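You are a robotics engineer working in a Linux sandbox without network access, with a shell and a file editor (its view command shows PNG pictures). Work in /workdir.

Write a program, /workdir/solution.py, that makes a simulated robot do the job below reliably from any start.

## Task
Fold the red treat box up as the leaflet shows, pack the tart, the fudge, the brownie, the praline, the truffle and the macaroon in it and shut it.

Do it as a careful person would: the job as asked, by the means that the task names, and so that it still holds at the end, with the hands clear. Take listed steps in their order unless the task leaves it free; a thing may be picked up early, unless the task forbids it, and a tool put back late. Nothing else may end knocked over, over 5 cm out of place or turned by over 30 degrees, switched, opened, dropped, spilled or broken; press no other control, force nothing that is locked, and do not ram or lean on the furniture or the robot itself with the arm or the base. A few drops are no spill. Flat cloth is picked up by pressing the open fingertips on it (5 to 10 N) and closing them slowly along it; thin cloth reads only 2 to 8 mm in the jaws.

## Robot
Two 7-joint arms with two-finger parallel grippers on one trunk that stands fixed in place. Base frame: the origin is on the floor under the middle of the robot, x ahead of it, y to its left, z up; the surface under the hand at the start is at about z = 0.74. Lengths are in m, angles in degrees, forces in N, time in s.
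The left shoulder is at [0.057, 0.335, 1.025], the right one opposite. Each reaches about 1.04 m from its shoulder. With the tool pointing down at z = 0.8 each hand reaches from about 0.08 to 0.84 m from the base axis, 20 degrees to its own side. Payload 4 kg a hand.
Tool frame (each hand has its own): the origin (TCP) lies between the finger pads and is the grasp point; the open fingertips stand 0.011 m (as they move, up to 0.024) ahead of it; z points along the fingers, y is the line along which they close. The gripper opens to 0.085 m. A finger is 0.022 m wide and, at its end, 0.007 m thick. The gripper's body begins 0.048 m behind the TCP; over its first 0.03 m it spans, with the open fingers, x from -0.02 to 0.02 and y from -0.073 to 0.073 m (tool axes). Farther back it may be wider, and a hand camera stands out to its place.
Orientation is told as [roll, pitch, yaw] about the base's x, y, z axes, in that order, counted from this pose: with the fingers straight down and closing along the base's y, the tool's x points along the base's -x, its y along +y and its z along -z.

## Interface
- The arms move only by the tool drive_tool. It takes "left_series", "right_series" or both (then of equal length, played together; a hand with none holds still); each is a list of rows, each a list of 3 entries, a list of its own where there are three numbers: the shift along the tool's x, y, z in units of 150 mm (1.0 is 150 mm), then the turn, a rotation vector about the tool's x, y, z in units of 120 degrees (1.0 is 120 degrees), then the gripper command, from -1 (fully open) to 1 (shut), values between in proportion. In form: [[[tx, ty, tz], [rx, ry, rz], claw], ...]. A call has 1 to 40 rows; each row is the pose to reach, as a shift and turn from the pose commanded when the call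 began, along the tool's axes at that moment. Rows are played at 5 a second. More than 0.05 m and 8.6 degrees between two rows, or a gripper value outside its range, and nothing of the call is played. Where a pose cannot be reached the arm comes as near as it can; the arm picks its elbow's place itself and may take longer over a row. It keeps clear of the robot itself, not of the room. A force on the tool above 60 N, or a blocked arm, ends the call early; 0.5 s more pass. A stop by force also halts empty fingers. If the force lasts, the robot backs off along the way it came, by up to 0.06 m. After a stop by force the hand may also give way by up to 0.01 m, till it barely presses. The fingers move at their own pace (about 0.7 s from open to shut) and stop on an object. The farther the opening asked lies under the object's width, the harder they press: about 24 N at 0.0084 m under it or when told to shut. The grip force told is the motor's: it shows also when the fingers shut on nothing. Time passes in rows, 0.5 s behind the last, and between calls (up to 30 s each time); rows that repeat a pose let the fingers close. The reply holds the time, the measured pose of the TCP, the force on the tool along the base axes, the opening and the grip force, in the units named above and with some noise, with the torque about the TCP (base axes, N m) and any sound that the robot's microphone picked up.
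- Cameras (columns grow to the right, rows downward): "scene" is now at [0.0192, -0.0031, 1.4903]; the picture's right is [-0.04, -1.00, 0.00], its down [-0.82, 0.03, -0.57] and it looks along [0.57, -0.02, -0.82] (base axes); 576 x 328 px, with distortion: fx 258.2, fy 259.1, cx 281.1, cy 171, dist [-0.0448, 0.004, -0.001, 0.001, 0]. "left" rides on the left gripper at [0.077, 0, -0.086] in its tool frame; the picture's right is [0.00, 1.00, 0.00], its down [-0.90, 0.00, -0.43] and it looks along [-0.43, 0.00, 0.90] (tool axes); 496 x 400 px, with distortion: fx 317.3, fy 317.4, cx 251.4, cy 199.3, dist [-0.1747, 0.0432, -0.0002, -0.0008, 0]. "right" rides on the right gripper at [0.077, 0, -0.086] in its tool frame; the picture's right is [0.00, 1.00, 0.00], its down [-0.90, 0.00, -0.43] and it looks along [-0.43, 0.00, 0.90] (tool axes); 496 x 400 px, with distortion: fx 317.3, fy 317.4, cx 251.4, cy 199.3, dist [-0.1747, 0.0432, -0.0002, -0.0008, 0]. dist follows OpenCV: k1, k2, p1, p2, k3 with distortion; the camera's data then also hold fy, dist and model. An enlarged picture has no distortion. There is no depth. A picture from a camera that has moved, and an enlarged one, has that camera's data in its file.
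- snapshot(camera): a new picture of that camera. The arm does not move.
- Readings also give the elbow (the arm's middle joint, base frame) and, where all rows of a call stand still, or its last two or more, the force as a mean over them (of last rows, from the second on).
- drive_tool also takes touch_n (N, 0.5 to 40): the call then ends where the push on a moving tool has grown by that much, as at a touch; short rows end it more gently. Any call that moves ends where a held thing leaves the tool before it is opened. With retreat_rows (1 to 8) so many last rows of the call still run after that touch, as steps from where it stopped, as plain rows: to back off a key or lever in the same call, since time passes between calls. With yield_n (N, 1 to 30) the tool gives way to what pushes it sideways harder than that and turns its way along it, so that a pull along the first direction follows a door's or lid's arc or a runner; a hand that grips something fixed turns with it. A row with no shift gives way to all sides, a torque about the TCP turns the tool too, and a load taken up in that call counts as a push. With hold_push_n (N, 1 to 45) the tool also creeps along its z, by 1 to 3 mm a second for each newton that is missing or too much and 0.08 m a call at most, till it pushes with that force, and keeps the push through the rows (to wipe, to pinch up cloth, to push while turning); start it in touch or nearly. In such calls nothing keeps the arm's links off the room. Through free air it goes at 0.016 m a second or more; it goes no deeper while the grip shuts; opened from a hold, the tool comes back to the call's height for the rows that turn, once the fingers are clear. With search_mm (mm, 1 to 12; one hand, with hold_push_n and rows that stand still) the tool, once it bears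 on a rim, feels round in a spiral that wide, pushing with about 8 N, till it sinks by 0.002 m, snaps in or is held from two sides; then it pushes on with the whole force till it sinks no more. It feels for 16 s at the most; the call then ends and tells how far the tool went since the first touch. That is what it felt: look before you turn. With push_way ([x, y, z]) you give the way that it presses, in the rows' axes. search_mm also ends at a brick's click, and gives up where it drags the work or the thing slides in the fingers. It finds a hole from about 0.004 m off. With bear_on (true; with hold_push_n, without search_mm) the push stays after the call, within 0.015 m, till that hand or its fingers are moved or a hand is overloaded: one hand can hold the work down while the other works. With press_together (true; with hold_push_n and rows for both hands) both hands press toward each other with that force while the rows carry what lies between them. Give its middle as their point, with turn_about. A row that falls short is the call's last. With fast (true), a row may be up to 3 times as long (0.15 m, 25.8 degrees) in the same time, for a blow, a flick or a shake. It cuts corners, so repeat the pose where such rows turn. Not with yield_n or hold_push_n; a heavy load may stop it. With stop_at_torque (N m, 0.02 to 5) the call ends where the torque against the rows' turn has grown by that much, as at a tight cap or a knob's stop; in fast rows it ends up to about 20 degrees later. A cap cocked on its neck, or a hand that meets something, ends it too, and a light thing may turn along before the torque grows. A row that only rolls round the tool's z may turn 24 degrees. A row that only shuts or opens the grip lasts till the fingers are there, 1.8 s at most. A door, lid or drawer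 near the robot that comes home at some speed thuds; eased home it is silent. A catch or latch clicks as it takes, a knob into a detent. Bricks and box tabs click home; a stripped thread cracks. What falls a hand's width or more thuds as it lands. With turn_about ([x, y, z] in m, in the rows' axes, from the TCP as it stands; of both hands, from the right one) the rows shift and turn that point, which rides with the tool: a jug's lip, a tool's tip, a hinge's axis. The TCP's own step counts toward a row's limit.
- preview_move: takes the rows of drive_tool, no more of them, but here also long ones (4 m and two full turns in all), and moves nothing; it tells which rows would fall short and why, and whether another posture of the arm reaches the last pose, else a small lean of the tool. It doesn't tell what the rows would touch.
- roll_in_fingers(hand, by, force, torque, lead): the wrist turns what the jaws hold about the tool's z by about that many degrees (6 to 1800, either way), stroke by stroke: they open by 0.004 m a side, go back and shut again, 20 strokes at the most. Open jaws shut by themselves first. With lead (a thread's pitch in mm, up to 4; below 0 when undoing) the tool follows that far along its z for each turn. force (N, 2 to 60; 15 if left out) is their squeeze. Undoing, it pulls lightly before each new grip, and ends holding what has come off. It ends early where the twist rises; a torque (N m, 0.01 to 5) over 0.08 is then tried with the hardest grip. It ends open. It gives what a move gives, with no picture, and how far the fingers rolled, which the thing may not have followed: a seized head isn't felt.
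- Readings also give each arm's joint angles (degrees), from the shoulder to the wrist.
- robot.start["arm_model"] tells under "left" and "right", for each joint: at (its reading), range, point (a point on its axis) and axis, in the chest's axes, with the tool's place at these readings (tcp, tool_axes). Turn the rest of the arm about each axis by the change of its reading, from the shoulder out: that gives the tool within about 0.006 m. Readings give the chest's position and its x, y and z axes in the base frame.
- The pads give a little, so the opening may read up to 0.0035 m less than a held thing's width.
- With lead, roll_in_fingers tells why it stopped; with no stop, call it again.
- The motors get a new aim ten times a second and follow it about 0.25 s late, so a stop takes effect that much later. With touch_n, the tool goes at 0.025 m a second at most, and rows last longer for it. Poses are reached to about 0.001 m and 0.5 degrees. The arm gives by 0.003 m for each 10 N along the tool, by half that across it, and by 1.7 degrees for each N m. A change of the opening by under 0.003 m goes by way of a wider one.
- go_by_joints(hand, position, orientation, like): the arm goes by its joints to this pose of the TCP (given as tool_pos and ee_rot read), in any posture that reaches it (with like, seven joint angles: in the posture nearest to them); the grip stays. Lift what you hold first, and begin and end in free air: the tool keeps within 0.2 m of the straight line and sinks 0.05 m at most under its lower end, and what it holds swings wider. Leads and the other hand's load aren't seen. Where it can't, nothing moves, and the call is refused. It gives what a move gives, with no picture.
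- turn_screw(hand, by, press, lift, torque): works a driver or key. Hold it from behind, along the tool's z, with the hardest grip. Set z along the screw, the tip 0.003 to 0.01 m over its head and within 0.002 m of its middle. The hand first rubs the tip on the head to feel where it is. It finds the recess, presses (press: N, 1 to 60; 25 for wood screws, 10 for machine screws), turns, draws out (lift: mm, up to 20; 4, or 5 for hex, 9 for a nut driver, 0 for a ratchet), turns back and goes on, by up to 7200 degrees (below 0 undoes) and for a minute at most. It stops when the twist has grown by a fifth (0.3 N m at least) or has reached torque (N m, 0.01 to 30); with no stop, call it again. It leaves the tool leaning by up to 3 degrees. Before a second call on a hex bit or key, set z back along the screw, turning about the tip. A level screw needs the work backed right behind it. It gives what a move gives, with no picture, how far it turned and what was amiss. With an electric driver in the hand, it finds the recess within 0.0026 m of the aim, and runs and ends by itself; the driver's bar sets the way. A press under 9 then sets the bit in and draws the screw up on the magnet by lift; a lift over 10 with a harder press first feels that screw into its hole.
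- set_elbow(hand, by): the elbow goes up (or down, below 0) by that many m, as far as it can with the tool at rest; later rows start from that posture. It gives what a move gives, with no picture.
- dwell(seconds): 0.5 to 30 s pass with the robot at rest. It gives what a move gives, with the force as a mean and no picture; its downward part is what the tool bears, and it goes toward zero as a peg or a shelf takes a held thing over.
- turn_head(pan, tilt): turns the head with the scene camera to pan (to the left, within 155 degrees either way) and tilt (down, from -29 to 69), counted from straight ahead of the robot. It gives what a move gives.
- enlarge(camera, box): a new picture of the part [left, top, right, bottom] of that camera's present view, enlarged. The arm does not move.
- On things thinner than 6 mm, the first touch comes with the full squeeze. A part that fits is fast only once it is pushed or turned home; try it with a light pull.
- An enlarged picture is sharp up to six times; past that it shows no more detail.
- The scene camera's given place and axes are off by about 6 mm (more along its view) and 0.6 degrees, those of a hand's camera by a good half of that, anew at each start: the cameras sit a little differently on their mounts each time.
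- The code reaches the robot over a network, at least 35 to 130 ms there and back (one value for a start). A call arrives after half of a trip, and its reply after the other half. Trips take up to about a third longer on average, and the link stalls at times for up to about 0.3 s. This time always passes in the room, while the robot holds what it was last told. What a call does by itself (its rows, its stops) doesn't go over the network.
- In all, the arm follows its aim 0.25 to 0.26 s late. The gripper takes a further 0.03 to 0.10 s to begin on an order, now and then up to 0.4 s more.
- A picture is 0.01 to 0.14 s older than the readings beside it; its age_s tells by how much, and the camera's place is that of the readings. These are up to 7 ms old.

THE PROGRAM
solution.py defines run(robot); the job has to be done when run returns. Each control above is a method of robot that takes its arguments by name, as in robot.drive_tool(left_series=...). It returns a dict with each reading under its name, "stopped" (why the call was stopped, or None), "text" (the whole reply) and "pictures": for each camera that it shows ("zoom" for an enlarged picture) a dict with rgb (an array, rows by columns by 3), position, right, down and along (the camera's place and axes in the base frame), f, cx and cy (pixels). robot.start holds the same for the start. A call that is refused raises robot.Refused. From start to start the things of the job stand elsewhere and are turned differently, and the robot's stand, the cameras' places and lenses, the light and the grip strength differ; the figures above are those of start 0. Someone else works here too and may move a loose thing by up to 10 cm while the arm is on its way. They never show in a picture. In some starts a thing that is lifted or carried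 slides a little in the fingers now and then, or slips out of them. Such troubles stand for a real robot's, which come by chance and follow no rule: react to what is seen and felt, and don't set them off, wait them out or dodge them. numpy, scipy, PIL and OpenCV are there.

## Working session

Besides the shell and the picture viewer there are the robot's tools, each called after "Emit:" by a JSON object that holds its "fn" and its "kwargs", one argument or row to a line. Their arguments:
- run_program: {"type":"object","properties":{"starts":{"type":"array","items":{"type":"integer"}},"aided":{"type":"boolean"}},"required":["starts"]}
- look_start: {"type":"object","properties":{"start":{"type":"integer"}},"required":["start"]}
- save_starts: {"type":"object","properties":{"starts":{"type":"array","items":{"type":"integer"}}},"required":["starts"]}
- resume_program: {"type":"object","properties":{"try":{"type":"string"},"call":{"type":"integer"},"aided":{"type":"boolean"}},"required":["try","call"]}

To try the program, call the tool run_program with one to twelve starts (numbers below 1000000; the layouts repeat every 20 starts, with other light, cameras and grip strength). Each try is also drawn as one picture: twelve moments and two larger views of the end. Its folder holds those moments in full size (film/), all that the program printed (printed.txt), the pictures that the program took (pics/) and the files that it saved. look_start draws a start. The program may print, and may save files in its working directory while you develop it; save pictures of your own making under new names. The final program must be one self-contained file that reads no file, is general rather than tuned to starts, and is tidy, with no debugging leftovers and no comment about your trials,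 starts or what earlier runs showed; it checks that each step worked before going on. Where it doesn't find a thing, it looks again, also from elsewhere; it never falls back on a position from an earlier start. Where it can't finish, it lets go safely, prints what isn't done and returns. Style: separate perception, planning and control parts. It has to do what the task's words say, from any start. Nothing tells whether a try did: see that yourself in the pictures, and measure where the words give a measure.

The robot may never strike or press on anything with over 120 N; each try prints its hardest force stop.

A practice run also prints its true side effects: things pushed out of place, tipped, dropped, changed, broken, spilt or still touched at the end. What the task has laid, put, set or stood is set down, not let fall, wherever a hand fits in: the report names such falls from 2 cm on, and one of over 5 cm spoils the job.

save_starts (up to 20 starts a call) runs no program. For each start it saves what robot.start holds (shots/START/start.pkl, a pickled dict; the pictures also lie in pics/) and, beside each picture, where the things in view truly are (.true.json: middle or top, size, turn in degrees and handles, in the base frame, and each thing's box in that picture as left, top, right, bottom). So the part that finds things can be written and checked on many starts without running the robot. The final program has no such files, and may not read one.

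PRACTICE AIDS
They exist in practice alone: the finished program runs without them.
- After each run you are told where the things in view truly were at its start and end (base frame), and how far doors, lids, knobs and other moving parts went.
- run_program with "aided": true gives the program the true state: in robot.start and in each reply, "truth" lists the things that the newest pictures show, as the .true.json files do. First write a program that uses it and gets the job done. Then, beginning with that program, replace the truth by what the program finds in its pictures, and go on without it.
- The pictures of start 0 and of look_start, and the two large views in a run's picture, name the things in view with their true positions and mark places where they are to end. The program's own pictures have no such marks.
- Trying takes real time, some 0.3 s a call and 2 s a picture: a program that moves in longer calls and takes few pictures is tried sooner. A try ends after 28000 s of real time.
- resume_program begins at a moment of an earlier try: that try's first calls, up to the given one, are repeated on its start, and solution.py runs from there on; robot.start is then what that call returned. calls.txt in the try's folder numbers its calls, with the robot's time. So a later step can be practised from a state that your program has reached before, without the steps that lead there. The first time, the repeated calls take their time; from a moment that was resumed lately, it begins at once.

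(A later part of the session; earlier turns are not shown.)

```bash
cd /workdir; cat src/d_planning.py
```

```text
# ======================================================================================
# Planning (box axes, unless a Frame or Pose is returned)
# ======================================================================================

LID = LID_FOLD - FLAP_FOLD
BEST_PLACE = vec(0.47, -0.17)
WRISTS_APART = 0.2


def lean_in_reach(hand, frame, points, lean=(0, 0), ease=(1.0, 1.0), others=()):
    """The lean nearest to the wished one at which a hand reaches these points and keeps off the other hand's poses.

    ease weighs a change along x and y.
    """
    extra = np.stack(np.meshgrid(*[np.arange(-30.0, 31.0)] * 2), axis=-1).reshape(-1, 2)
    tilts = np.radians(extra + lean)
    size = np.linalg.norm(tilts, axis=1, keepdims=True)
    ups = frame.way(np.hstack([tilts * np.sinc(size / np.pi), np.cos(size)]))
    wrists = frame.point(np.atleast_2d(points))[:, None] + ups * (WRIST_TO_TCP + tip_reach(0))
    spans = np.linalg.norm(wrists - SHOULDER[hand], axis=-1)
    misses = np.abs(spans - np.clip(spans, *WRIST_RANGE)).max(axis=0)
    for other in others:
        misses += np.maximum(WRISTS_APART - np.linalg.norm(wrists - other.wrist, axis=-1), 0).max(axis=0) / 5
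    return extra[np.argmin(misses * 5000 + np.linalg.norm(extra / ease, axis=1))] + lean


def bearable(hand, pose):
    """How hard an arm can bear down at a pose; stretched out, it gives too much."""
    return float(np.interp(norm((pose.tip - SHOULDER[hand])[:2]), [0.6, 0.79, 0.87, 0.93], [32, 27, 20, 17]))


def tip_droop(lean):
    """How much lower than its middle a leaning fingertip's corner is."""
    return HALF_FINGER * sind(abs(lean[0])) + 0.0075 * sind(abs(lean[1]))


def choose_work_place(table, frame):
    """Where the blank lies on the table, in reach of both hands and with room for them; None if it lies well."""
    needs = [(*point[:2], 0.012) for panel in PANELS.values() for point in panel.rim[::12]]
    needs += [(-0.163, 0.03, 0.010), (0.0, 0.232, 0.024), (0.18, 0.15, 0.005)]
    needs = np.array(needs + [(0.215, y, 0.008) for y in np.linspace(-0.28, 0.06, 6)])

    def costs(places, yaw):
        spots = places[:, None] + needs[:, :2] @ turn(UP, yaw)[:2, :2].T
        crowding = np.maximum(needs[:, 2] - table.room(spots), 0).max(axis=1)
        return (crowding / 0.003) ** 2 + np.sum(((places - BEST_PLACE) / 0.05) ** 2, axis=1) + (wrap(yaw) / 3) ** 2

    places = np.stack(np.meshgrid(np.arange(0.36, 0.63, 0.005), np.arange(-0.42, -0.04, 0.01)), axis=-1).reshape(-1, 2)
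    options = {yaw: costs(places, yaw) for yaw in (-6, -3, 0, 3, 6)}
    yaw = min(options, key=lambda yaw: options[yaw].min())
    if costs(frame.origin[None, :2], frame.yaw)[0] < options[yaw].min() + 2.0:
        return None
    return Frame([*places[options[yaw].argmin()], frame.origin[2]], yaw)


def drag_path(frame, goal):
    """Places that take the blank back from the treats and to the goal, and a little past it for the fingers' slip."""
    drawn_back = Frame(frame.point([0, min(0.0, frame.local(goal.origin)[1]) / 2, 0]), frame.yaw)
    past = Frame(goal.origin, frame.yaw + 1.2 * wrap(goal.yaw - frame.yaw))
    return [frame, drawn_back] + [drawn_back.towards(past, share) for share in np.linspace(0, 1, 7)[1:]]


def slide_forward(table, frame):
    """The shift that brings the lid within the left hand's reach and leaves room to take the treats."""
    wished = max(0.0, np.interp(frame.origin[0], [0.39, 0.50], [-0.20, -0.06]) - frame.origin[1])
    shifts = np.stack(np.meshgrid(np.arange(-0.02, 0.031, 0.005), np.arange(0, wished + 0.001, 0.005), [0.0]), axis=-1).reshape(-1, 3)
    costs = ((wished - shifts[:, 1]) / 0.025) ** 2 + (shifts[:, 0] / 0.012) ** 2
    tray = [(x, y, 0) for x in np.linspace(-HALF_WIDTH, HALF_WIDTH, 9) for y in np.linspace(-0.03, HALF_DEPTH, 6)]
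    for spots, room in ((tray, 0.048), ([(-0.15, -0.24, 0), (0.205, -0.24, 0)], 0.008)):
        costs += (np.maximum(room - table.room(frame.point(shifts[:, None] + spots)), 0).max(axis=1) / 0.005) ** 2
    return frame.way(shifts[costs.argmin()])


class Flap:
    """A panel whose parent lies flat, and the fingertip's places when folding it up."""

    def __init__(self, name, along):
        panel = PANELS[name]
        self.out, self.length = panel.out, panel.length
        self.fold = self.out * (panel.corners[0] @ self.out) + np.abs(np.cross(self.out, UP)) * along
        self.yaw = 180 if abs(self.out[0]) > 0.5 else 90

    def beside(self, gap, height):
        return self.fold + self.out * (self.length + HALF_FINGER + gap) + UP * height

    def behind(self, angle):
        """Against the panel's outer face, near its free edge, when it stands at that angle."""
        if angle < 90:
            out, up = self.length * cosd(angle), max(0.001, self.length * sind(angle) - 0.013)
        else:
            out, up = (self.length - 0.013) * vec(cosd(angle), sind(angle))
        return (self.fold + self.out * (out + HALF_FINGER + CARD / 2 * sind(angle))
                + UP * (up + CARD / 2 * (1 - min(0, cosd(angle)))))

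    def lean(self, frame, points, wish=(0, 0)):
        return lean_in_reach("right", frame, points, wish, ease=1 - 0.8 * np.abs(self.out[:2]))

    def creasing(self, frame, angle):
        """The right hand's way under the raised panel and over with it."""
        points = [self.beside(0.008, 0.014), self.beside(0.004, 0.003)] + [self.behind(a) for a in np.linspace(15, angle, 10)]
        way, lean = [], vec(0, 0)
        for point in points:
            lean = self.lean(frame, [point], 0.7 * lean) if way[1:] else self.lean(frame, points[:2])
            way.append(frame.pose(point + UP * tip_droop(lean) / 2, self.yaw, lean))
        return way


def behind_ear(frame, hand, sx, sy, angle, lean):
    """The fingertip low on the outer face of an ear that is turned in by that angle."""
    normal = vec(sx * cosd(angle), sy * sind(angle), 0)
    spot = vec(sx * (HALF_WIDTH + 0.001 - 0.042 * sind(angle)), sy * (EAR_FOLD + 0.042 * cosd(angle)),
               0.008 + 0.006 * sind(max(angle, 0)))
    spot += normal * (CARD / 2 + HALF_FINGER * abs(cosd(angle)) + 0.0075 * abs(sind(angle)))
    return frame.pose(spot, lean=lean_in_reach(hand, frame, spot, lean + 10 * normal[:2], 1 - 0.7 * np.abs(normal[:2])))


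def lean_along_front(frame):
    """How far the left hand has to lean along the front wall to reach its foot."""
    return lean_in_reach("left", frame, [0, 0.085, 0.01], ease=(1.0, 0.01))[0]


def astride_front(frame, inner, outer, height, lean=0):
    """The jaws astride the front wall, their tips at these distances from the box's middle, the inner one so high."""
    along, opening = lean_along_front(frame), max(0.0, outer - inner) / cosd(lean)
    height += HALF_FINGER * sind(abs(along)) / 2 - opening / 2 * sind(lean)
    return frame.pose([0, (inner + outer) / 2, height], lean=(along, lean), opening=opening)


def holding_flap(frame, rise, opening, depth=0.025):
    """The jaws astride the lid's flap, the back wall and the lid being raised as one by that angle."""
    end = vec(0, -HALF_DEPTH, CARD / 2) + (WALL + LID) * vec(0, -cosd(rise), sind(rise))
    spot = end + (PANELS["flap"].length - depth) * vec(0, -cosd(rise + 82), sind(rise + 82))
    return frame.pose(spot, lean=(0, rise * 0.85 - 8), opening=opening)


LID_LEAN, WALL_LEAN = 35, 45


def behind_lid(frame, height):
    """The leaning finger clear of the open lid's end."""
    return frame.pose([0, -0.39, height], 90, (0, -LID_LEAN))


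def under_lid_end(frame, rise):
    """The leaning finger under the lid's end, the back wall and the lid being raised as one."""
    end = vec(0, -HALF_DEPTH, CARD / 2) + (WALL + LID) * vec(0, -cosd(rise), sind(rise))
    spot = end + 0.025 * vec(0, sind(LID_LEAN), -cosd(LID_LEAN)) - 0.0125 * vec(0, cosd(LID_LEAN), sind(LID_LEAN))
    return frame.pose(spot, 90, (0, -LID_LEAN))


def on_lid(frame, swing, radius, lean=LID_LEAN):
    """The fingertip on the lid's outer face, so far from its fold; swing is 90 upright and 180 shut."""
    rise = min(swing, 90)
    fold = vec(0, -HALF_DEPTH - WALL * cosd(rise), CARD / 2 + WALL * sind(rise))
    gap = CARD / 2 + HALF_FINGER * abs(sind(swing + lean))
    spot = fold + radius * vec(0, -cosd(swing), sind(swing)) - gap * vec(0, sind(swing), cosd(swing))
    return frame.pose(spot, 90, (0, -lean))


def down_behind_lid(frame):
    """The finger's way up with the lid's end, and down behind the lid to the foot of the back wall."""
    way = [under_lid_end(frame, rise) for rise in (22, 30, 38, 48, 58)]
    way += [on_lid(frame, *stage) for stage in ((65, 0.158), (72, 0.12, WALL_LEAN), (72, 0.05, WALL_LEAN))]
    return way + [frame.pose([0, -0.154, 0.045], 90, (0, -WALL_LEAN))]


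def against_back_wall(frame):
    """The finger's way that turns the back wall upright."""
    return [frame.pose([0, y, z], 90, (0, -WALL_LEAN)) for y, z in ((-0.154, 0.02), (-0.135, 0.025), (-0.118, 0.033), (-0.104, 0.037))]


FINGER = [(0.0, 0.0075, 0.011), (0.007, 0.013, 0.0135), (0.022, 0.014, 0.0135), (0.036, 0.022, 0.0195),
          (0.044, 0.027, 0.0195), (0.051, 0.0315, 0.0195), (0.07, 0.0315, 0.0195)]  # up from its tip, thickness, half width
PITCHES = (0, 5, -5, 10, -10, 15, 20, 25, 30)
TAKING_PLAY, LEAVING_PLAY = 0.014, 0.006  # by which the jaws stand wider than a treat
CARRY_LOW, CARRY_HIGH = 0.04, 0.076


def clearance(points, frame, others):
    """How far points are from the walls of the open box, from its lid and from other treats."""
    x, y, z = np.moveaxis(frame.local(points), -1, 0)
    walls = np.abs(np.maximum(np.abs(x) - HALF_WIDTH, np.abs(y + 0.002) - 0.092)) - CARD
    gaps = [np.maximum(walls, z - WALL - CARD), np.maximum(np.abs(x) - HALF_WIDTH, y + 0.115)]
    return np.min(gaps + [TREATS[name].distance(place, points) for name, place in others.items()], axis=0)


def gripping(place, pitch, opening):
    """The jaws round a treat, closing along y of its place, the wrist leaning back by the pitch."""
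    return place.pose([0, 0, 0.003 + tip_droop((pitch, 0))], lean=(-pitch, 0), opening=opening)


def hand_fit(origins, yaw, pitch, opening, frame, others):
    """For the left hand gripping at each of these places: its clearance, and a cost for being out of reach."""
    pose = gripping(Frame(np.zeros(3), yaw), pitch, opening)
    outside = [pose.behind(up, x * half, side * (opening / 2 + thick))
               for up, thick, half in FINGER for x in (-1, 0, 1) for side in (-1, 1)]
    spans = np.linalg.norm(origins[:, None] + pose.wrist + np.outer([0, CARRY_HIGH], UP) - SHOULDER["left"], axis=-1)
    misses = np.abs(spans - np.clip(spans, *WRIST_RANGE)).max(axis=1)
    return clearance(origins[:, None] + outside, frame, others).min(axis=1), (misses / 0.004) ** 2


def choose_grasp(treat, place, pitch, frame, table, others):
    """The cost and the heading of the best way to take a treat at this pitch, and the hand's clearance there."""
    options = []
    for yaw in np.arange(-120, 111, 10) if treat.is_round else wrap(place.yaw + np.arange(0, 360, 90)):
        across = abs(wrap(yaw - place.yaw, 180)) < 45 or treat.size[0] - treat.width < 0.004
        if across and -120 <= yaw <= 110:
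            grasp = Frame(place.origin, yaw)
            gap, cost = hand_fit(place.origin[None], yaw, pitch, treat.width + TAKING_PLAY, frame, others)
            camera_out = max(0.0, -table.support(grasp.point([[0.1, 0, 0]]))[0])
            cost = cost[0] + (max(0.0, 0.012 - gap[0]) / 0.003) ** 2 + (yaw / 70) ** 2 + min(camera_out / 0.02, 2)
            options.append((cost, grasp, gap[0]))
    return min(options, key=lambda option: option[0])


def choose_slot(treat, pitch, frame, others):
    """The cost and the place of the best room for a treat in the box, as near to its own slot as can be."""
    shifts = np.stack(np.meshgrid(*[np.arange(-0.12, 0.121, 0.004)] * 2, [0.0]), axis=-1).reshape(-1, 3)
    shifts = shifts[np.abs(treat.slot + shifts)[:, :2].max(axis=1) < 0.081 - treat.size[0] / 2]
    origins, options = frame.point(treat.slot + shifts), []
    for turned in (0, -90, 90):
        yaw = frame.yaw + turned
        gap, cost = hand_fit(origins, yaw, pitch, treat.width + LEAVING_PLAY, frame, others)
        body = np.vstack([treat.outline, (treat.outline + np.roll(treat.outline, 1, axis=0)) / 2, np.zeros(3)])
        gap = np.minimum(gap, clearance(origins[:, None] + Frame(UP * 0.001, yaw).point(body), frame, others).min(axis=1))
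        cost += (np.maximum(0.002 - gap, 0) / 0.001) ** 2 + np.linalg.norm(shifts, axis=1) / 0.004 + abs(turned) / 20
        options.append((cost.min(), Frame(origins[cost.argmin()], yaw)))
    return min(options, key=lambda option: option[0])


class Transfer:
    """How a treat is taken and where it is put. The hand keeps its pitch, so that the treat stays level."""

    def __init__(self, treat, place, frame, table, others):
        options = []
        for pitch in PITCHES:
            taking, grasp, gap = choose_grasp(treat, place, pitch, frame, table, others)
            putting, slot = choose_slot(treat, pitch, frame, others)
            options.append((taking + putting + abs(pitch) / 8, pitch, grasp, gap, slot))
        _, self.pitch, self.grasp, self.gap, self.slot = min(options, key=lambda option: option[0])

    def carrying(self, frame, start, opening):
        """The way from a place to over the slot: low over the table, higher over the walls."""
        way = []
        for share in np.linspace(0, 1, 2 + int(norm(self.slot.origin - start.origin) / 0.025)):
            place = Frame(start.origin + (self.slot.origin - start.origin) * share, start.yaw + (self.slot.yaw - start.yaw) * share)
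            height = np.interp(np.abs(frame.local(place.origin)[:2]).max() - HALF_DEPTH, [0.075, 0.11], [CARRY_HIGH, CARRY_LOW])
            way.append(gripping(Frame([*place.origin[:2], frame.origin[2] + height - 0.003], place.yaw), self.pitch, opening))
        return way


def lies_clear(treat, place, frame):
    """Whether a treat lies in the box and out of the way of the lid's wings and flap."""
    x, y, _ = frame.local(place.point(treat.outline)).T
    return np.abs(x).max() < 0.085 and y.min() > -0.095 and y.max() < 0.082
```

```bash
cd /workdir; cat my/t9.py; sed -n '/class Treat/,/^TREATS/p' src/b_model.py; sed -n '/^TREATS/,/^$/p' src/b_model.py; grep -n "^def \|^class " src/c_perception.py
```

```text
__name__='x'
exec(open('my/tp.py').read())
np.set_printoptions(suppress=True,linewidth=200)
class TB(Table):
    def __init__(s,top):
        s.top=top; s.plan=Plan.__new__(Plan); s.plan.low=vec(.1,-.95); s.plan.pixel=.005
import os; V=os.environ.get("V")
def load(f):
    d=pickle.load(open(f,'rb')); v=View(*d['view']); box=Box(Frame(*d['box'][:2]),d['box'][2])
    before={n:p and Frame(*p) for n,p in d['before'].items()}
    known={n:p for n,p in before.items() if p and box.encloses(p.origin) and n!=d['sought']}
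    return d,v,box,before,known
def show(f):
    d,v,box,before,known=load(f)
    blobs=find_blobs(v,box,TB(d['top']),d['middle'],d['reach'],known)
    im=v.picture['rgb'].copy()
    for b in blobs:
        o=b.outline[:,0]/1000; o=np.c_[o,np.full(len(o),b.plan.height)]
        cv2.polylines(im,[np.round(v.project(o)).astype(np.int32)],True,(0,255,255),1)
        if V: print(f[-8:],np.round(b.middle[:2],3),b.tint.round(2),' '.join(f'{n[:4]} {b.as_treat(t,box)[0]:.1f}' for n,t in TREATS.items()))
    got=name_blobs(blobs,{n:p for n,p in before.items() if n not in known},box)
    print(f[-8:],d['sought'],' '.join(f"{n[:4]}{np.round((p.origin-d['truth'][n]['centre'])[:2]*1000)}"+('' if TREATS[n].is_round else f"{wrap(p.yaw-d['truth'][n]['yaw'],90):.0f}") for n,p in got.items()))
    for n,t in TREATS.items():
        if n in d['truth']:
            T=d['truth'][n]; c=Frame(vec(*T['centre'])-UP*t.height/2,T['yaw']).point(t.shape)
            cv2.polylines(im,[cv2.convexHull(np.round(v.project(c)).astype(np.int32))],True,(255,0,255),1)
    for *m,r in v.arms:
        q=(np.array(m)-v.eye)@v.axes
        if q[2]>.02: cv2.circle(im,tuple(int(x) for x in v.project(np.array(m))),int(r/q[2]*v.focal[0]),(0,0,255),1)
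    return im
if len(sys.argv)>2 and sys.argv[0].endswith('t9.py'):
    montage([show(f'runs/{sys.argv[1]}/tr{int(k):02d}.pkl') for k in sys.argv[2:]],2)
class Treat:
    """A kind of treat.

    size: length, width, height; grip: the opening that holds it gently; tint: its colour beside the table's;
    slot: its place in the box; profile, of a round one: shares of its height, each with the share of its width there.
    """

    def __init__(self, size, grip, tint, slot, profile=None):
        self.size, self.grip, self.tint, self.slot = vec(*size), grip, vec(*tint), vec(*slot, CARD)
        self.width, self.height = size[1:]
        self.is_round = profile is not None
        around = np.arange(0, 360, 22.5) if self.is_round else np.arange(45, 360, 90)
        ring = np.stack([cosd(around), sind(around), 0 * around], axis=1)
        self.outline = (ring if self.is_round else np.sign(ring)) * self.size / 2
        self.shape = np.vstack([self.outline * wide + UP * self.height * high for high, wide in profile or ((0, 1), (1, 1))])

    def distance(self, place, points):
        """How far points are from the treat."""
        x, y, z = np.moveaxis(np.abs(place.local(points)), -1, 0)
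        half = self.size / 2
        return np.maximum(np.hypot(x, y) - half[0] if self.is_round else np.maximum(x - half[0], y - half[1]), z - self.height)


TREATS = {
TREATS = {
    "tart": Treat((0.048, 0.047, 0.018), 0.0432, (-0.55, 0.5, 0.25), (-0.053, 0.024), ((0, 0.75), (0.9, 1))),
    "fudge": Treat((0.048, 0.034, 0.018), 0.0305, (0.33, 0.17, 0.1), (-0.053, -0.035)),
    "brownie": Treat((0.042, 0.042, 0.018), 0.038, (-0.7, 0.32, -0.01), (0.0, 0.027)),
    "praline": Treat((0.048, 0.047, 0.017), 0.0435, (-0.05, 0.385, 0.255), (0.053, 0.024), ((0, 0.85), (0.5, 1), (0.85, 0.85))),
    "truffle": Treat((0.033, 0.032, 0.026), 0.029, (-0.75, 0.38, 0.03), (0.053, -0.035),
                     ((0, 0.7), (0.55, 1), (0.8, 0.75), (1, 0.2))),
    "macaroon": Treat((0.041, 0.040, 0.025), 0.037, (0.2, 0.26, 0.15), (0.0, -0.034),
                      ((0, 0.8), (0.25, 1), (0.7, 1), (1, 0.55)))}
10:def sample(image, pixels, outside=0.0):
16:class View:
58:class Edges:
124:def fit_box(views, box, names, folds=(), errors=None, reaches=(0.008, 0.004, 0.002)):
155:def agreement(views, box, names):
159:def search_fold(views, box, family, low, high):
166:class Plan:
202:def grown(mask, cells):
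206:def find_box(view, box, reach, swing):
222:class Table:
250:def tint(rgb):
256:def hull(points):
263:class Blob:
288:def strangeness(plan, card, bare):
301:def find_blobs(view, box, table, middle, reach, known):
326:def name_blobs(blobs, expected, box):
339:def red_beyond(view, box):
346:class Eyes:
```

```bash
cd /workdir; sed -n '/^class Table/,$p' src/c_perception.py
```

```text
class Table:
    """The table top as the scene camera shows it: where it ends, and what stands on it."""

    def __init__(self, view, box):
        self.plan = plan = Plan(view, (0.1, -0.95), (1.05, 0.65), box.frame.origin[2], 0.005)
        card = plan.silhouette(box)
        beside = -plan.redness[grown(card, 8) & ~grown(card, 2) & plan.shown]
        green = plan.shown & (-plan.redness > np.percentile(beside, 60) - 0.05)
        broad = cv2.morphologyEx((green | grown(card, 2)).astype(np.uint8), cv2.MORPH_OPEN, np.ones((9, 9)))
        labels = cv2.connectedComponents(broad)[1]
        whole = green & (labels == np.bincount(labels[card > 0]).argmax())
        self.top = cv2.fillConvexPoly(np.zeros_like(card), cv2.convexHull(cv2.findNonZero(whole.astype(np.uint8))), 1) > 0
        self.free = self.top & (green | grown(card, 2))

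    def _depth(self, mask, points):
        inside, outside = (cv2.distanceTransform(m.astype(np.uint8), cv2.DIST_L2, 5) for m in (mask, ~mask))
        depth = (inside - outside - np.where(mask, 0.5, -0.5)).astype(np.float32) * self.plan.pixel
        return sample(depth, self.plan.cells(points), outside=-0.2)

    def room(self, points):
        """How far points are from anything but the box, or from the table's edge; below 0 where they are not clear."""
        return self._depth(self.free, points)

    def support(self, points):
        """How far points lie inside the table's edge."""
        return self._depth(self.top, points)


def tint(rgb):
    """Lightness, red over green and green over blue, all as logarithms."""
    red, green, blue = np.moveaxis(np.log(rgb + 6.0), -1, 0)
    return np.stack([(red + green + blue) / 3, red - green, green - blue], axis=-1)


def hull(points):
    """The outline round points of a plan in mm, its area and its middle."""
    outline = cv2.convexHull((points[:, :2] * 1000).astype(np.float32))
    moments = cv2.moments(outline)
    return outline, moments["m00"], vec(moments["m10"], moments["m01"], 0) / moments["m00"] / 1000


class Blob:
    """A patch in a plan that is neither table nor card."""

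    def __init__(self, plan, mask, colour):
        self.plan, self.tint = plan, colour
        self.outline, self.area, middle = hull(plan.points[mask])
        self.middle = middle + UP * plan.height
        self.fullness = min(1.0, mask.sum() * (plan.pixel * 1000) ** 2 / self.area / 1.03)

    def as_treat(self, treat, box):
        """How badly the patch fits a treat, and where that would stand."""
        def seen_at(place):
            return hull(self.plan.at_height(place.point(treat.shape), self.plan.height))

        def overlap(place):
            outline, area, _ = seen_at(place)
            common = cv2.intersectConvexConvex(outline, self.outline)[0]
            return common / (area + self.area - common)

        foot = vec(*self.middle[:2], box.frame.origin[2] + CARD * box.encloses(self.middle))
        foot += (self.middle - seen_at(Frame(foot, 0))[2]) * (1, 1, 0)
        place = max((Frame(foot, yaw) for yaw in ([0] if treat.is_round else range(0, 180, 3))), key=overlap)
        return norm((self.tint - treat.tint) / (0.3, 0.1, 0.15)) + 7 * (1 - overlap(place) * self.fullness), place


def strangeness(plan, card, bare):
    """How far each cell's colour is from the table's and the card's, 1 being clearly apart; and the table's tint."""
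    tints = tint(plan.rgb)
    ground = np.median(tints[bare], axis=0)
    around = cv2.medianBlur((np.where(bare, tints[..., 0], ground[0]) * 40).astype(np.uint8), 61) / 40
    from_table = np.maximum.reduce([(tints[..., 0] - np.maximum(around, ground[0])) / 0.26,
                                    (tints[..., 1] - ground[1]) / 0.13, (tints[..., 2] - ground[2]) / 0.26])
    reds = tints[plan.shown & card & (plan.redness > 0.3)]
    red = np.median(reds, axis=0) if len(reds) > 200 else ground + (0, 1.1, 0)
    from_card = np.maximum((red[1] - tints[..., 1]) / 0.33, (tints[..., 2] - red[2]) / 0.55)
    return np.minimum(np.where(grown(~card, 4), from_table, 9), np.where(grown(card, 4), from_card, 9)), ground


def find_blobs(view, box, table, middle, reach, known):
    """Patches of a treat's size on the table or in the box, within reach (m) of a point, apart from known treats."""
    plan = Plan(view, middle[:2] - reach, middle[:2] + reach, box.frame.origin[2] + 0.011, 0.0015)
    card, support = plan.silhouette(box) > 0, table.support(plan.points)
    seen = plan.shown & (support > 0)
    bare = seen & ~grown(card, 6) & (plan.redness < 0.06)
    if bare.sum() < 200:
        return []
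    strange, ground = strangeness(plan, card, bare)
    seen &= plan.covered(*(place.point(TREATS[name].shape) for name, place in known.items())) == 0
    blobs = []
    for level in (0.75, 1.0, 1.5):
        mask = (seen & (strange > level)).astype(np.uint8)
        for hole in cv2.findContours(mask, cv2.RETR_LIST, cv2.CHAIN_APPROX_SIMPLE)[0]:
            if cv2.contourArea(hole) * plan.pixel ** 2 < 0.002:
                cv2.drawContours(mask, [hole], 0, 1, cv2.FILLED)
        count, labels = cv2.connectedComponents(grown(~grown(mask == 0, 4), 4).astype(np.uint8))
        for patch in (labels == label for label in range(1, count)):
            whole = plan.shown[grown(patch, 2)].all() and patch[1:-1, 1:-1].sum() == patch.sum()
            alone = support[patch].mean() > 0.015 and np.median(strange[grown(patch, 6) & ~grown(patch, 2)]) < 0.7
            if whole and alone and 0.0003 < patch.sum() * plan.pixel ** 2 < 0.004:
                blobs.append(Blob(plan, grown(patch, 1) & (mask > 0), tint(plan.rgb[~grown(~patch, 2)].mean(axis=0)) - ground))
    return blobs


def name_blobs(blobs, expected, box):
    """Where the treats stand that these patches can be; expected gives the last place of each, or None."""
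    fits, found = [], {}
    for blob in blobs:
        for name, last in expected.items():
            misfit, place = blob.as_treat(TREATS[name], box)
            fits.append((misfit - 1.5 * (last is not None and norm(last.origin - place.origin) < 0.025), name, place))
    for misfit, name, place in sorted(fits, key=lambda fit: fit[0]):
        if misfit < WORST_MISFIT and name not in found and all(norm(place.origin - taken.origin) > 0.025 for taken in found.values()):
            found[name] = place
    return found


def red_beyond(view, box):
    """The area (m2) of card that a view shows close round the model's outline, but outside it."""
    plan = Plan(view, box.frame.origin[:2] - 0.25, box.frame.origin[:2] + 0.25, box.frame.origin[2], 0.001)
    card = plan.silhouette(box)
    return np.sum(grown(card, 25) & ~grown(card, 4) & plan.shown & (plan.redness > 0.26)) * plan.pixel ** 2


class Eyes:
    """Takes pictures and keeps track of the box in them."""

    def __init__(self, robot, hands):
        self.robot, self.hands = robot, hands
        self.errors = {camera: np.zeros(6) for camera in CAMERA_SPREAD}
        self.wide = None

    def snap(self, camera):
        picture = self.robot.snapshot(camera=camera)["pictures"][camera]
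        view = View(camera, picture, self.hands.balls(), self.errors[camera])
        self.wide = view if camera == "scene" else self.wide
        return view

    def zoom(self, points, margin=9):
        pixels = self.wide.project(points)
        low = np.clip(pixels.min(axis=0) - margin, 0, self.wide.size - 40)
        high = np.clip(pixels.max(axis=0) + margin, low + 40, self.wide.size)
        picture = self.robot.enlarge(camera="scene", box=[int(v) for v in (*low, *high)])["pictures"]["zoom"]
        return View("scene", picture, self.hands.balls(), self.errors["scene"])

    def zoom_on(self, box):
        return self.zoom(np.vstack([box.point(name, panel.corners) for name, panel in PANELS.items()]))

    @staticmethod
    def _steady(views, box, names, reaches):
        """The box fitted by the named panels, and whether the pictures bear it out."""
        box = fit_box(views, box, names, [name for name in names if box.angles[name]], reaches=reaches)
        marks = agreement(views, box, names)
        return box, marks.sum() > 25 and marks.mean() > 0.6

    def locate(self, box, names, reach):
        """Search the table for the box."""
        box = find_box(self.snap("scene"), box, reach, 60)
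        box, sure = self._steady([self.zoom_on(box)], box, names, (0.016, 0.008, 0.004, 0.002))
        if not sure:
            raise Failure("the box is not to be seen")
        return box

    def calibrate(self, views, box):
        """Find the cameras' true mounts from several views of the flat blank."""
        errors = dict(self.errors)
        box = fit_box(views, box, list(PANELS), errors=errors, reaches=(0.02, 0.012, 0.008, 0.004, 0.002, 0.002))
        for view in views:
            edges = Edges(view, box, list(PANELS))
            expected = len(edges)
            if len(edges.find(0.002)) <= 0.6 * expected:
                raise Failure("the cameras do not agree on where the blank is")
        self.errors = errors
        self.wide.mount(errors["scene"])
        return box

    def survey(self, box, search, hands=()):
        """The box as it is now; search gives the range of angles of each panel that may have moved."""
        steady = [name for name in PANELS if name not in with_offspring(search)]
        views = [self.zoom_on(box)] + [self.snap(hand) for hand in hands]
        fitted, sure = self._steady(views, box, steady, (0.008, 0.004, 0.002))
        if not sure:
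            fitted = self.locate(box, steady, 0.2)
            views[0] = self.zoom_on(fitted)
        for name, (low, high) in search.items():
            fitted = search_fold(views, fitted, with_offspring([name], search), low, high)
        folds = [name for name in PANELS if fitted.angles[name] or name in search]
        return fit_box(views, fitted, list(PANELS), folds, reaches=(0.003, 0.003, 0.002))
```

```bash
cd /workdir; V=1 python3 my/t9.py 055_start27 51 52 53 54; cp my/m1.png my/m2.png;  V=1 python3 my/t9.py 055_start37 46 47 48 50
```

```text
tr51.pkl [0.583 0.225] [-0.9   0.32  0.03] tart 5.8 fudg 7.9 brow 4.5 pral 6.1 truf 1.8 maca 6.1
tr51.pkl [0.583 0.225] [-0.89  0.32  0.03] tart 5.9 fudg 7.9 brow 4.5 pral 6.2 truf 1.7 maca 6.2
tr51.pkl [0.583 0.225] [-0.9   0.32  0.03] tart 6.0 fudg 8.0 brow 4.6 pral 6.3 truf 1.5 maca 6.3
tr51.pkl truffle truf[1. 0.]
tr52.pkl [ 0.242 -0.183] [ 0.21  0.03 -0.06] tart 10.8 fudg 7.1 brow 9.7 pral 9.1 truf 8.1 maca 7.4
tr52.pkl [ 0.309 -0.192] [-1.82  0.77  0.86] tart 10.5 fudg 14.5 brow 12.3 pral 12.1 truf 12.1 maca 13.9
tr52.pkl truffle 
tr53.pkl [0.282 0.172] [0.27 0.25 0.14] tart 4.8 fudg 2.9 brow 5.5 pral 2.8 truf 6.8 maca 0.6
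tr53.pkl [0.581 0.189] [-0.53  0.89 -0.02] tart 7.4 fudg 11.2 brow 9.5 pral 8.4 truf 6.6 maca 9.2
tr53.pkl [0.282 0.172] [0.28 0.25 0.14] tart 5.2 fudg 3.1 brow 5.8 pral 3.2 truf 6.6 maca 0.6
tr53.pkl [0.581 0.19 ] [-0.52  0.92 -0.02] tart 7.9 fudg 11.7 brow 10.0 pral 9.0 truf 6.8 maca 9.7
tr53.pkl [0.282 0.172] [0.3  0.25 0.13] tart 5.9 fudg 3.5 brow 6.4 pral 3.9 truf 6.2 maca 1.3
tr53.pkl [0.581 0.19 ] [-0.51  0.96 -0.03] tart 8.7 fudg 12.5 brow 10.8 pral 9.8 truf 7.3 maca 10.6
tr53.pkl truffle maca[-1. -2.]
tr54.pkl [0.287 0.175] [-0.03  0.22  0.17] tart 4.6 fudg 3.6 brow 5.0 pral 2.7 truf 5.9 maca 1.2
tr54.pkl [0.287 0.175] [-0.04  0.22  0.17] tart 5.0 fudg 3.9 brow 5.3 pral 3.0 truf 5.6 maca 1.5
tr54.pkl [0.29  0.177] [-0.12  0.24  0.21] tart 6.3 fudg 5.5 brow 6.5 pral 4.6 truf 4.3 maca 3.7
tr54.pkl truffle maca[5. 2.]
tr46.pkl [0.618 0.057] [-0.72  0.3  -0.  ] tart 5.8 fudg 7.2 brow 3.9 pral 5.7 truf 2.1 maca 5.4
tr46.pkl [0.618 0.057] [-0.76  0.31  0.01] tart 5.9 fudg 7.5 brow 4.1 pral 6.0 truf 1.7 maca 5.8
tr46.pkl [0.619 0.057] [-0.92  0.36  0.07] tart 6.2 fudg 8.7 brow 5.3 pral 6.9 truf 1.9 maca 7.1
tr46.pkl truffle truf[ 0. -1.]
tr47.pkl [ 0.337 -0.024] [ 0.28 -0.02 -0.03] tart 10.8 fudg 6.9 brow 9.8 pral 9.0 truf 8.0 maca 7.2
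tr47.pkl truffle 
tr48.pkl [ 0.313 -0.019] [ 0.28 -0.   -0.04] tart 9.7 fudg 5.9 brow 8.8 pral 8.1 truf 6.8 maca 5.9
tr48.pkl [ 0.385 -0.061] [-0.62  0.12  0.08] tart 9.1 fudg 8.5 brow 7.6 pral 8.5 truf 5.7 maca 7.9
tr48.pkl [ 0.413 -0.269] [-0.34  0.14  0.08] tart 9.6 fudg 8.1 brow 8.2 pral 8.5 truf 7.2 maca 7.7
tr48.pkl [0.62  0.306] [0.25 0.23 0.12] tart 4.5 fudg 2.4 brow 5.0 pral 2.6 truf 7.1 maca 1.3
tr48.pkl [0.62  0.306] [0.27 0.23 0.13] tart 4.7 fudg 2.6 brow 5.3 pral 2.5 truf 6.9 maca 1.0
tr48.pkl [0.619 0.305] [0.28 0.24 0.14] tart 6.1 fudg 3.5 brow 6.6 pral 3.9 truf 5.7 maca 1.7
tr48.pkl truffle maca[-6. -4.]
tr50.pkl [ 0.404 -0.23 ] [-0.32  0.3   0.  ] tart 7.4 fudg 7.5 brow 6.4 pral 6.7 truf 5.3 maca 6.3
tr50.pkl [ 0.416 -0.003] [-0.69  0.32  0.08] tart 7.3 fudg 9.1 brow 6.1 pral 7.6 truf 4.0 maca 7.9
tr50.pkl [ 0.598 -0.234] [-0.55  0.32  0.02] tart 6.8 fudg 7.8 brow 5.1 pral 6.7 truf 5.2 maca 6.9
tr50.pkl [0.62  0.306] [0.26 0.21 0.11] tart 4.8 fudg 2.2 brow 4.8 pral 3.1 truf 7.3 maca 1.8
tr50.pkl [ 0.621 -0.121] [-0.31  0.34  0.02] tart 8.3 fudg 8.5 brow 7.0 pral 7.7 truf 7.7 maca 8.1
tr50.pkl [0.62  0.306] [0.28 0.22 0.12] tart 5.0 fudg 2.6 brow 5.5 pral 2.8 truf 6.8 maca 1.0
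tr50.pkl [ 0.621 -0.169] [-0.2   0.29  0.  ] tart 8.3 fudg 7.8 brow 7.4 pral 7.3 truf 6.2 maca 6.8
tr50.pkl [ 0.625 -0.108] [-0.22  0.37  0.02] tart 7.5 fudg 8.3 brow 7.2 pral 6.8 truf 6.0 maca 6.9
tr50.pkl [ 0.625 -0.064] [-0.26  0.35  0.03] tart 7.5 fudg 8.2 brow 7.1 pral 6.7 truf 6.3 maca 7.0
tr50.pkl [0.62  0.306] [0.32 0.23 0.12] tart 6.6 fudg 3.8 brow 7.0 pral 4.4 truf 5.3 maca 2.3
tr50.pkl truffle maca[-5. -4.]
```

View /workdir/my/m2.png

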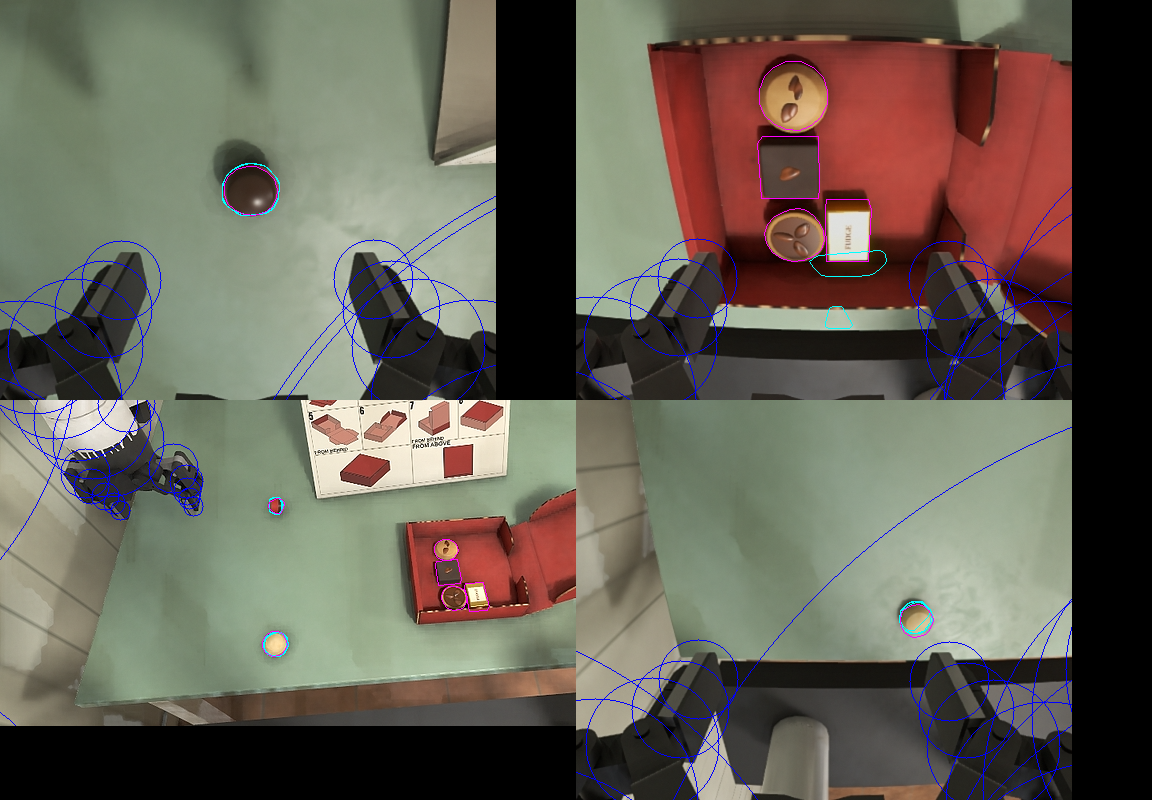

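View /workdir/my/m1.png

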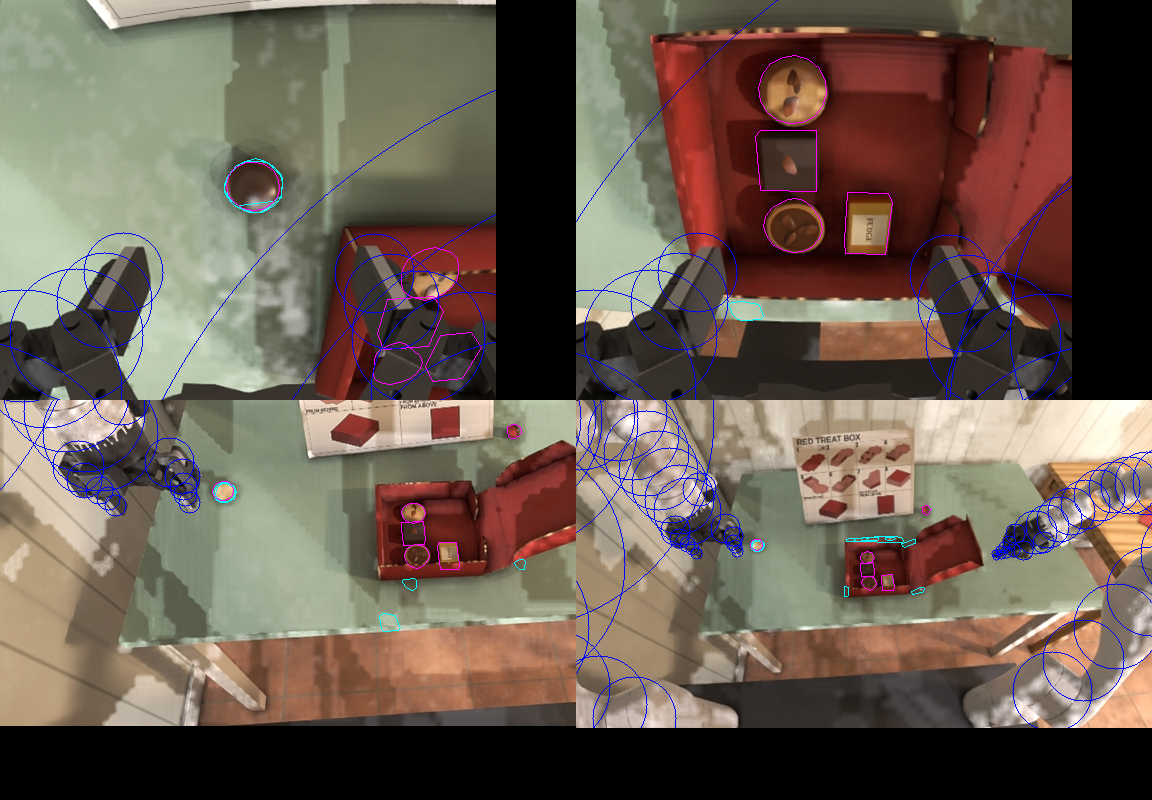

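```bash
cd /workdir; grep -n "Treat((" my/src_050/b_model.py my/src_047/b_model.py | cut -c1-120; for r in 047 050 055; do for d in runs/${r}_start*; do echo -n "$(basename $d) "; grep -A4 "NOTE pick" $d/log.txt | grep "^  pick" | grep -o "w[0-9.]*g[1-9][0-9]*" | tr '\n' ' '; grep -c "held thing left" $d/log.txt; done; done; sed -n '312,318p' runs/055_start27/calls.txt | cut -c1-300; ls runs/055_start27 | grep -v pkl; grep "held thing" runs/055_start27/log.txt | cut -c200-
```

```text
my/src_050/b_model.py:145:    "tart": Treat((0.048, 0.047, 0.018), 0.0395, (-0.55, 0.5, 0.25), (-0.053, 0.024), ((0, 0.7
my/src_050/b_model.py:146:    "fudge": Treat((0.048, 0.034, 0.018), 0.0295, (0.33, 0.17, 0.1), (-0.053, -0.035)),
my/src_050/b_model.py:147:    "brownie": Treat((0.042, 0.042, 0.018), 0.034, (-0.7, 0.32, -0.01), (0.0, 0.027)),
my/src_050/b_model.py:148:    "praline": Treat((0.048, 0.047, 0.017), 0.0425, (-0.05, 0.385, 0.255), (0.053, 0.024), ((0
my/src_050/b_model.py:149:    "truffle": Treat((0.033, 0.032, 0.026), 0.028, (-0.75, 0.38, 0.03), (0.053, -0.035),
my/src_050/b_model.py:151:    "macaroon": Treat((0.041, 0.040, 0.025), 0.036, (0.2, 0.26, 0.15), (0.0, -0.034),
my/src_047/b_model.py:145:    "tart": Treat((0.048, 0.047, 0.018), 0.0395, (-0.55, 0.5, 0.25), (-0.053, 0.024), ((0, 0.7
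my/src_047/b_model.py:146:    "fudge": Treat((0.048, 0.034, 0.018), 0.0295, (0.33, 0.17, 0.1), (-0.053, -0.035)),
my/src_047/b_model.py:147:    "brownie": Treat((0.042, 0.042, 0.018), 0.034, (-0.7, 0.32, -0.01), (0.0, 0.027)),
my/src_047/b_model.py:148:    "praline": Treat((0.048, 0.047, 0.017), 0.0425, (-0.05, 0.385, 0.255), (0.053, 0.024), ((0
my/src_047/b_model.py:149:    "truffle": Treat((0.033, 0.032, 0.026), 0.028, (-0.75, 0.38, 0.03), (0.053, -0.035),
my/src_047/b_model.py:151:    "macaroon": Treat((0.041, 0.040, 0.025), 0.036, (0.2, 0.26, 0.15), (0.0, -0.034),
047_start0 w41.1g3 w34.2g9 w36.0g3 w47.7g9 w32.8g9 w41.0g9 1
047_start1 1
047_start12 w41.8g3 w33.8g10 w35.9g4 w47.6g10 w32.8g8 w40.8g9 4
047_start13 2
047_start15 3
047_start16 2
047_start18 4
047_start19 w41.8g4 w34.0g10 w36.1g4 w47.6g11 w32.4g9 w40.1g9 2
047_start2 3
047_start4 3
047_start7 w40.7g3 w34.0g16 w35.9g4 w47.5g14 w32.2g14 w40.5g14 5
047_start9 3
050_start1 w41.0g3 w34.0g25 w35.0g4 w47.7g25 w32.9g28 w40.6g26 3
050_start10 w41.5g3 w34.0g16 w35.5g4 w46.7g13 w32.7g15 w40.4g15 3
050_start11 0
050_start14 w41.0g3 w34.1g21 w35.1g1 w34.5g2 w47.3g20 w32.7g20 w40.8g20 3
050_start15 w40.7g3 w33.9g18 w35.5g4 w47.8g18 w32.9g17 w39.9g13 1
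050_start16 w41.2g4 w34.0g14 w35.5g4 w47.7g15 w32.3g11 w40.8g14 2
050_start18 w41.2g3 w34.0g8 w35.9g4 w46.8g8 w32.4g8 w40.3g8 1
050_start3 w40.9g2 w34.1g12 w36.1g4 w47.0g10 w32.4g11 w40.3g10 2
050_start4 w40.8g3 w34.2g16 w35.6g4 w47.0g14 w32.3g12 w40.5g14 1
050_start5 w40.9g3 w33.9g19 w34.9g4 w47.6g19 w32.2g18 w40.7g19 3
050_start6 w41.0g2 w34.3g12 w35.6g3 w47.6g12 w32.4g10 w40.5g10 1
050_start8 w40.8g4 w34.0g17 w35.9g4 w47.5g16 w32.6g16 w40.2g16 2
055_start20 w43.6g1 w34.0g8 w39.0g2 w47.8g8 w32.7g8 w40.9g8 3
055_start22 w43.4g1 w44.1g1 w33.9g9 w38.7g1 w47.3g8 w32.3g9 w40.5g8 4
055_start27 w43.8g1 w33.9g7 w34.0g6 w38.4g1 w47.5g7 w31.8g5 5
055_start28 w43.8g1 w33.9g10 w38.3g2 w47.7g8 w32.6g8 w40.3g8 2
055_start29 w43.7g2 w33.8g11 w38.5g2 w47.5g13 w32.2g8 w40.7g11 4
055_start31 w44.0g1 w33.7g9 w38.1g2 w46.9g9 w32.5g7 w40.9g9 1
055_start32 w43.6g1 w34.0g13 w38.3g2 w47.7g14 w33.0g11 w40.8g11 2
055_start33 w43.9g1 w34.2g12 w37.4g2 w47.7g12 w32.6g11 w40.7g14 3
055_start34 w44.5g1 w42.0g3 w33.9g15 w38.7g2 w47.7g15 w33.1g14 w40.9g14 5
055_start37 w43.7g1 w34.1g10 w38.5g2 w46.9g6 w33.0g8 4
055_start38 w43.9g2 w34.6g12 w36.0g5 w47.0g10 w32.7g8 w40.4g10 1
055_start39 w43.3g3 w34.0g16 w38.2g2 w47.4g15 w32.6g14 w40.5g12 3
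312 490.5 s drive_tool
313 493.9 s drive_tool
314 495.3 s drive_tool
315 497.1 s drive_tool
316 498.5 s drive_tool
317 501.1 s drive_tool
318 501.1 s snapshot
calls.txt
film
film.png
log.txt
pics
printed.txt
solution.py
states.txt
 hand): the held thing left the tool; the commanded pose is now the measured one
hand): the held thing left the tool; the commanded pose is now the measured one
 hand): the held thing left the tool; the commanded pose is now the measured one
eft hand): the held thing left the tool; the commanded pose is now the measured one
the held thing left the tool; the commanded pose is now the measured one
```

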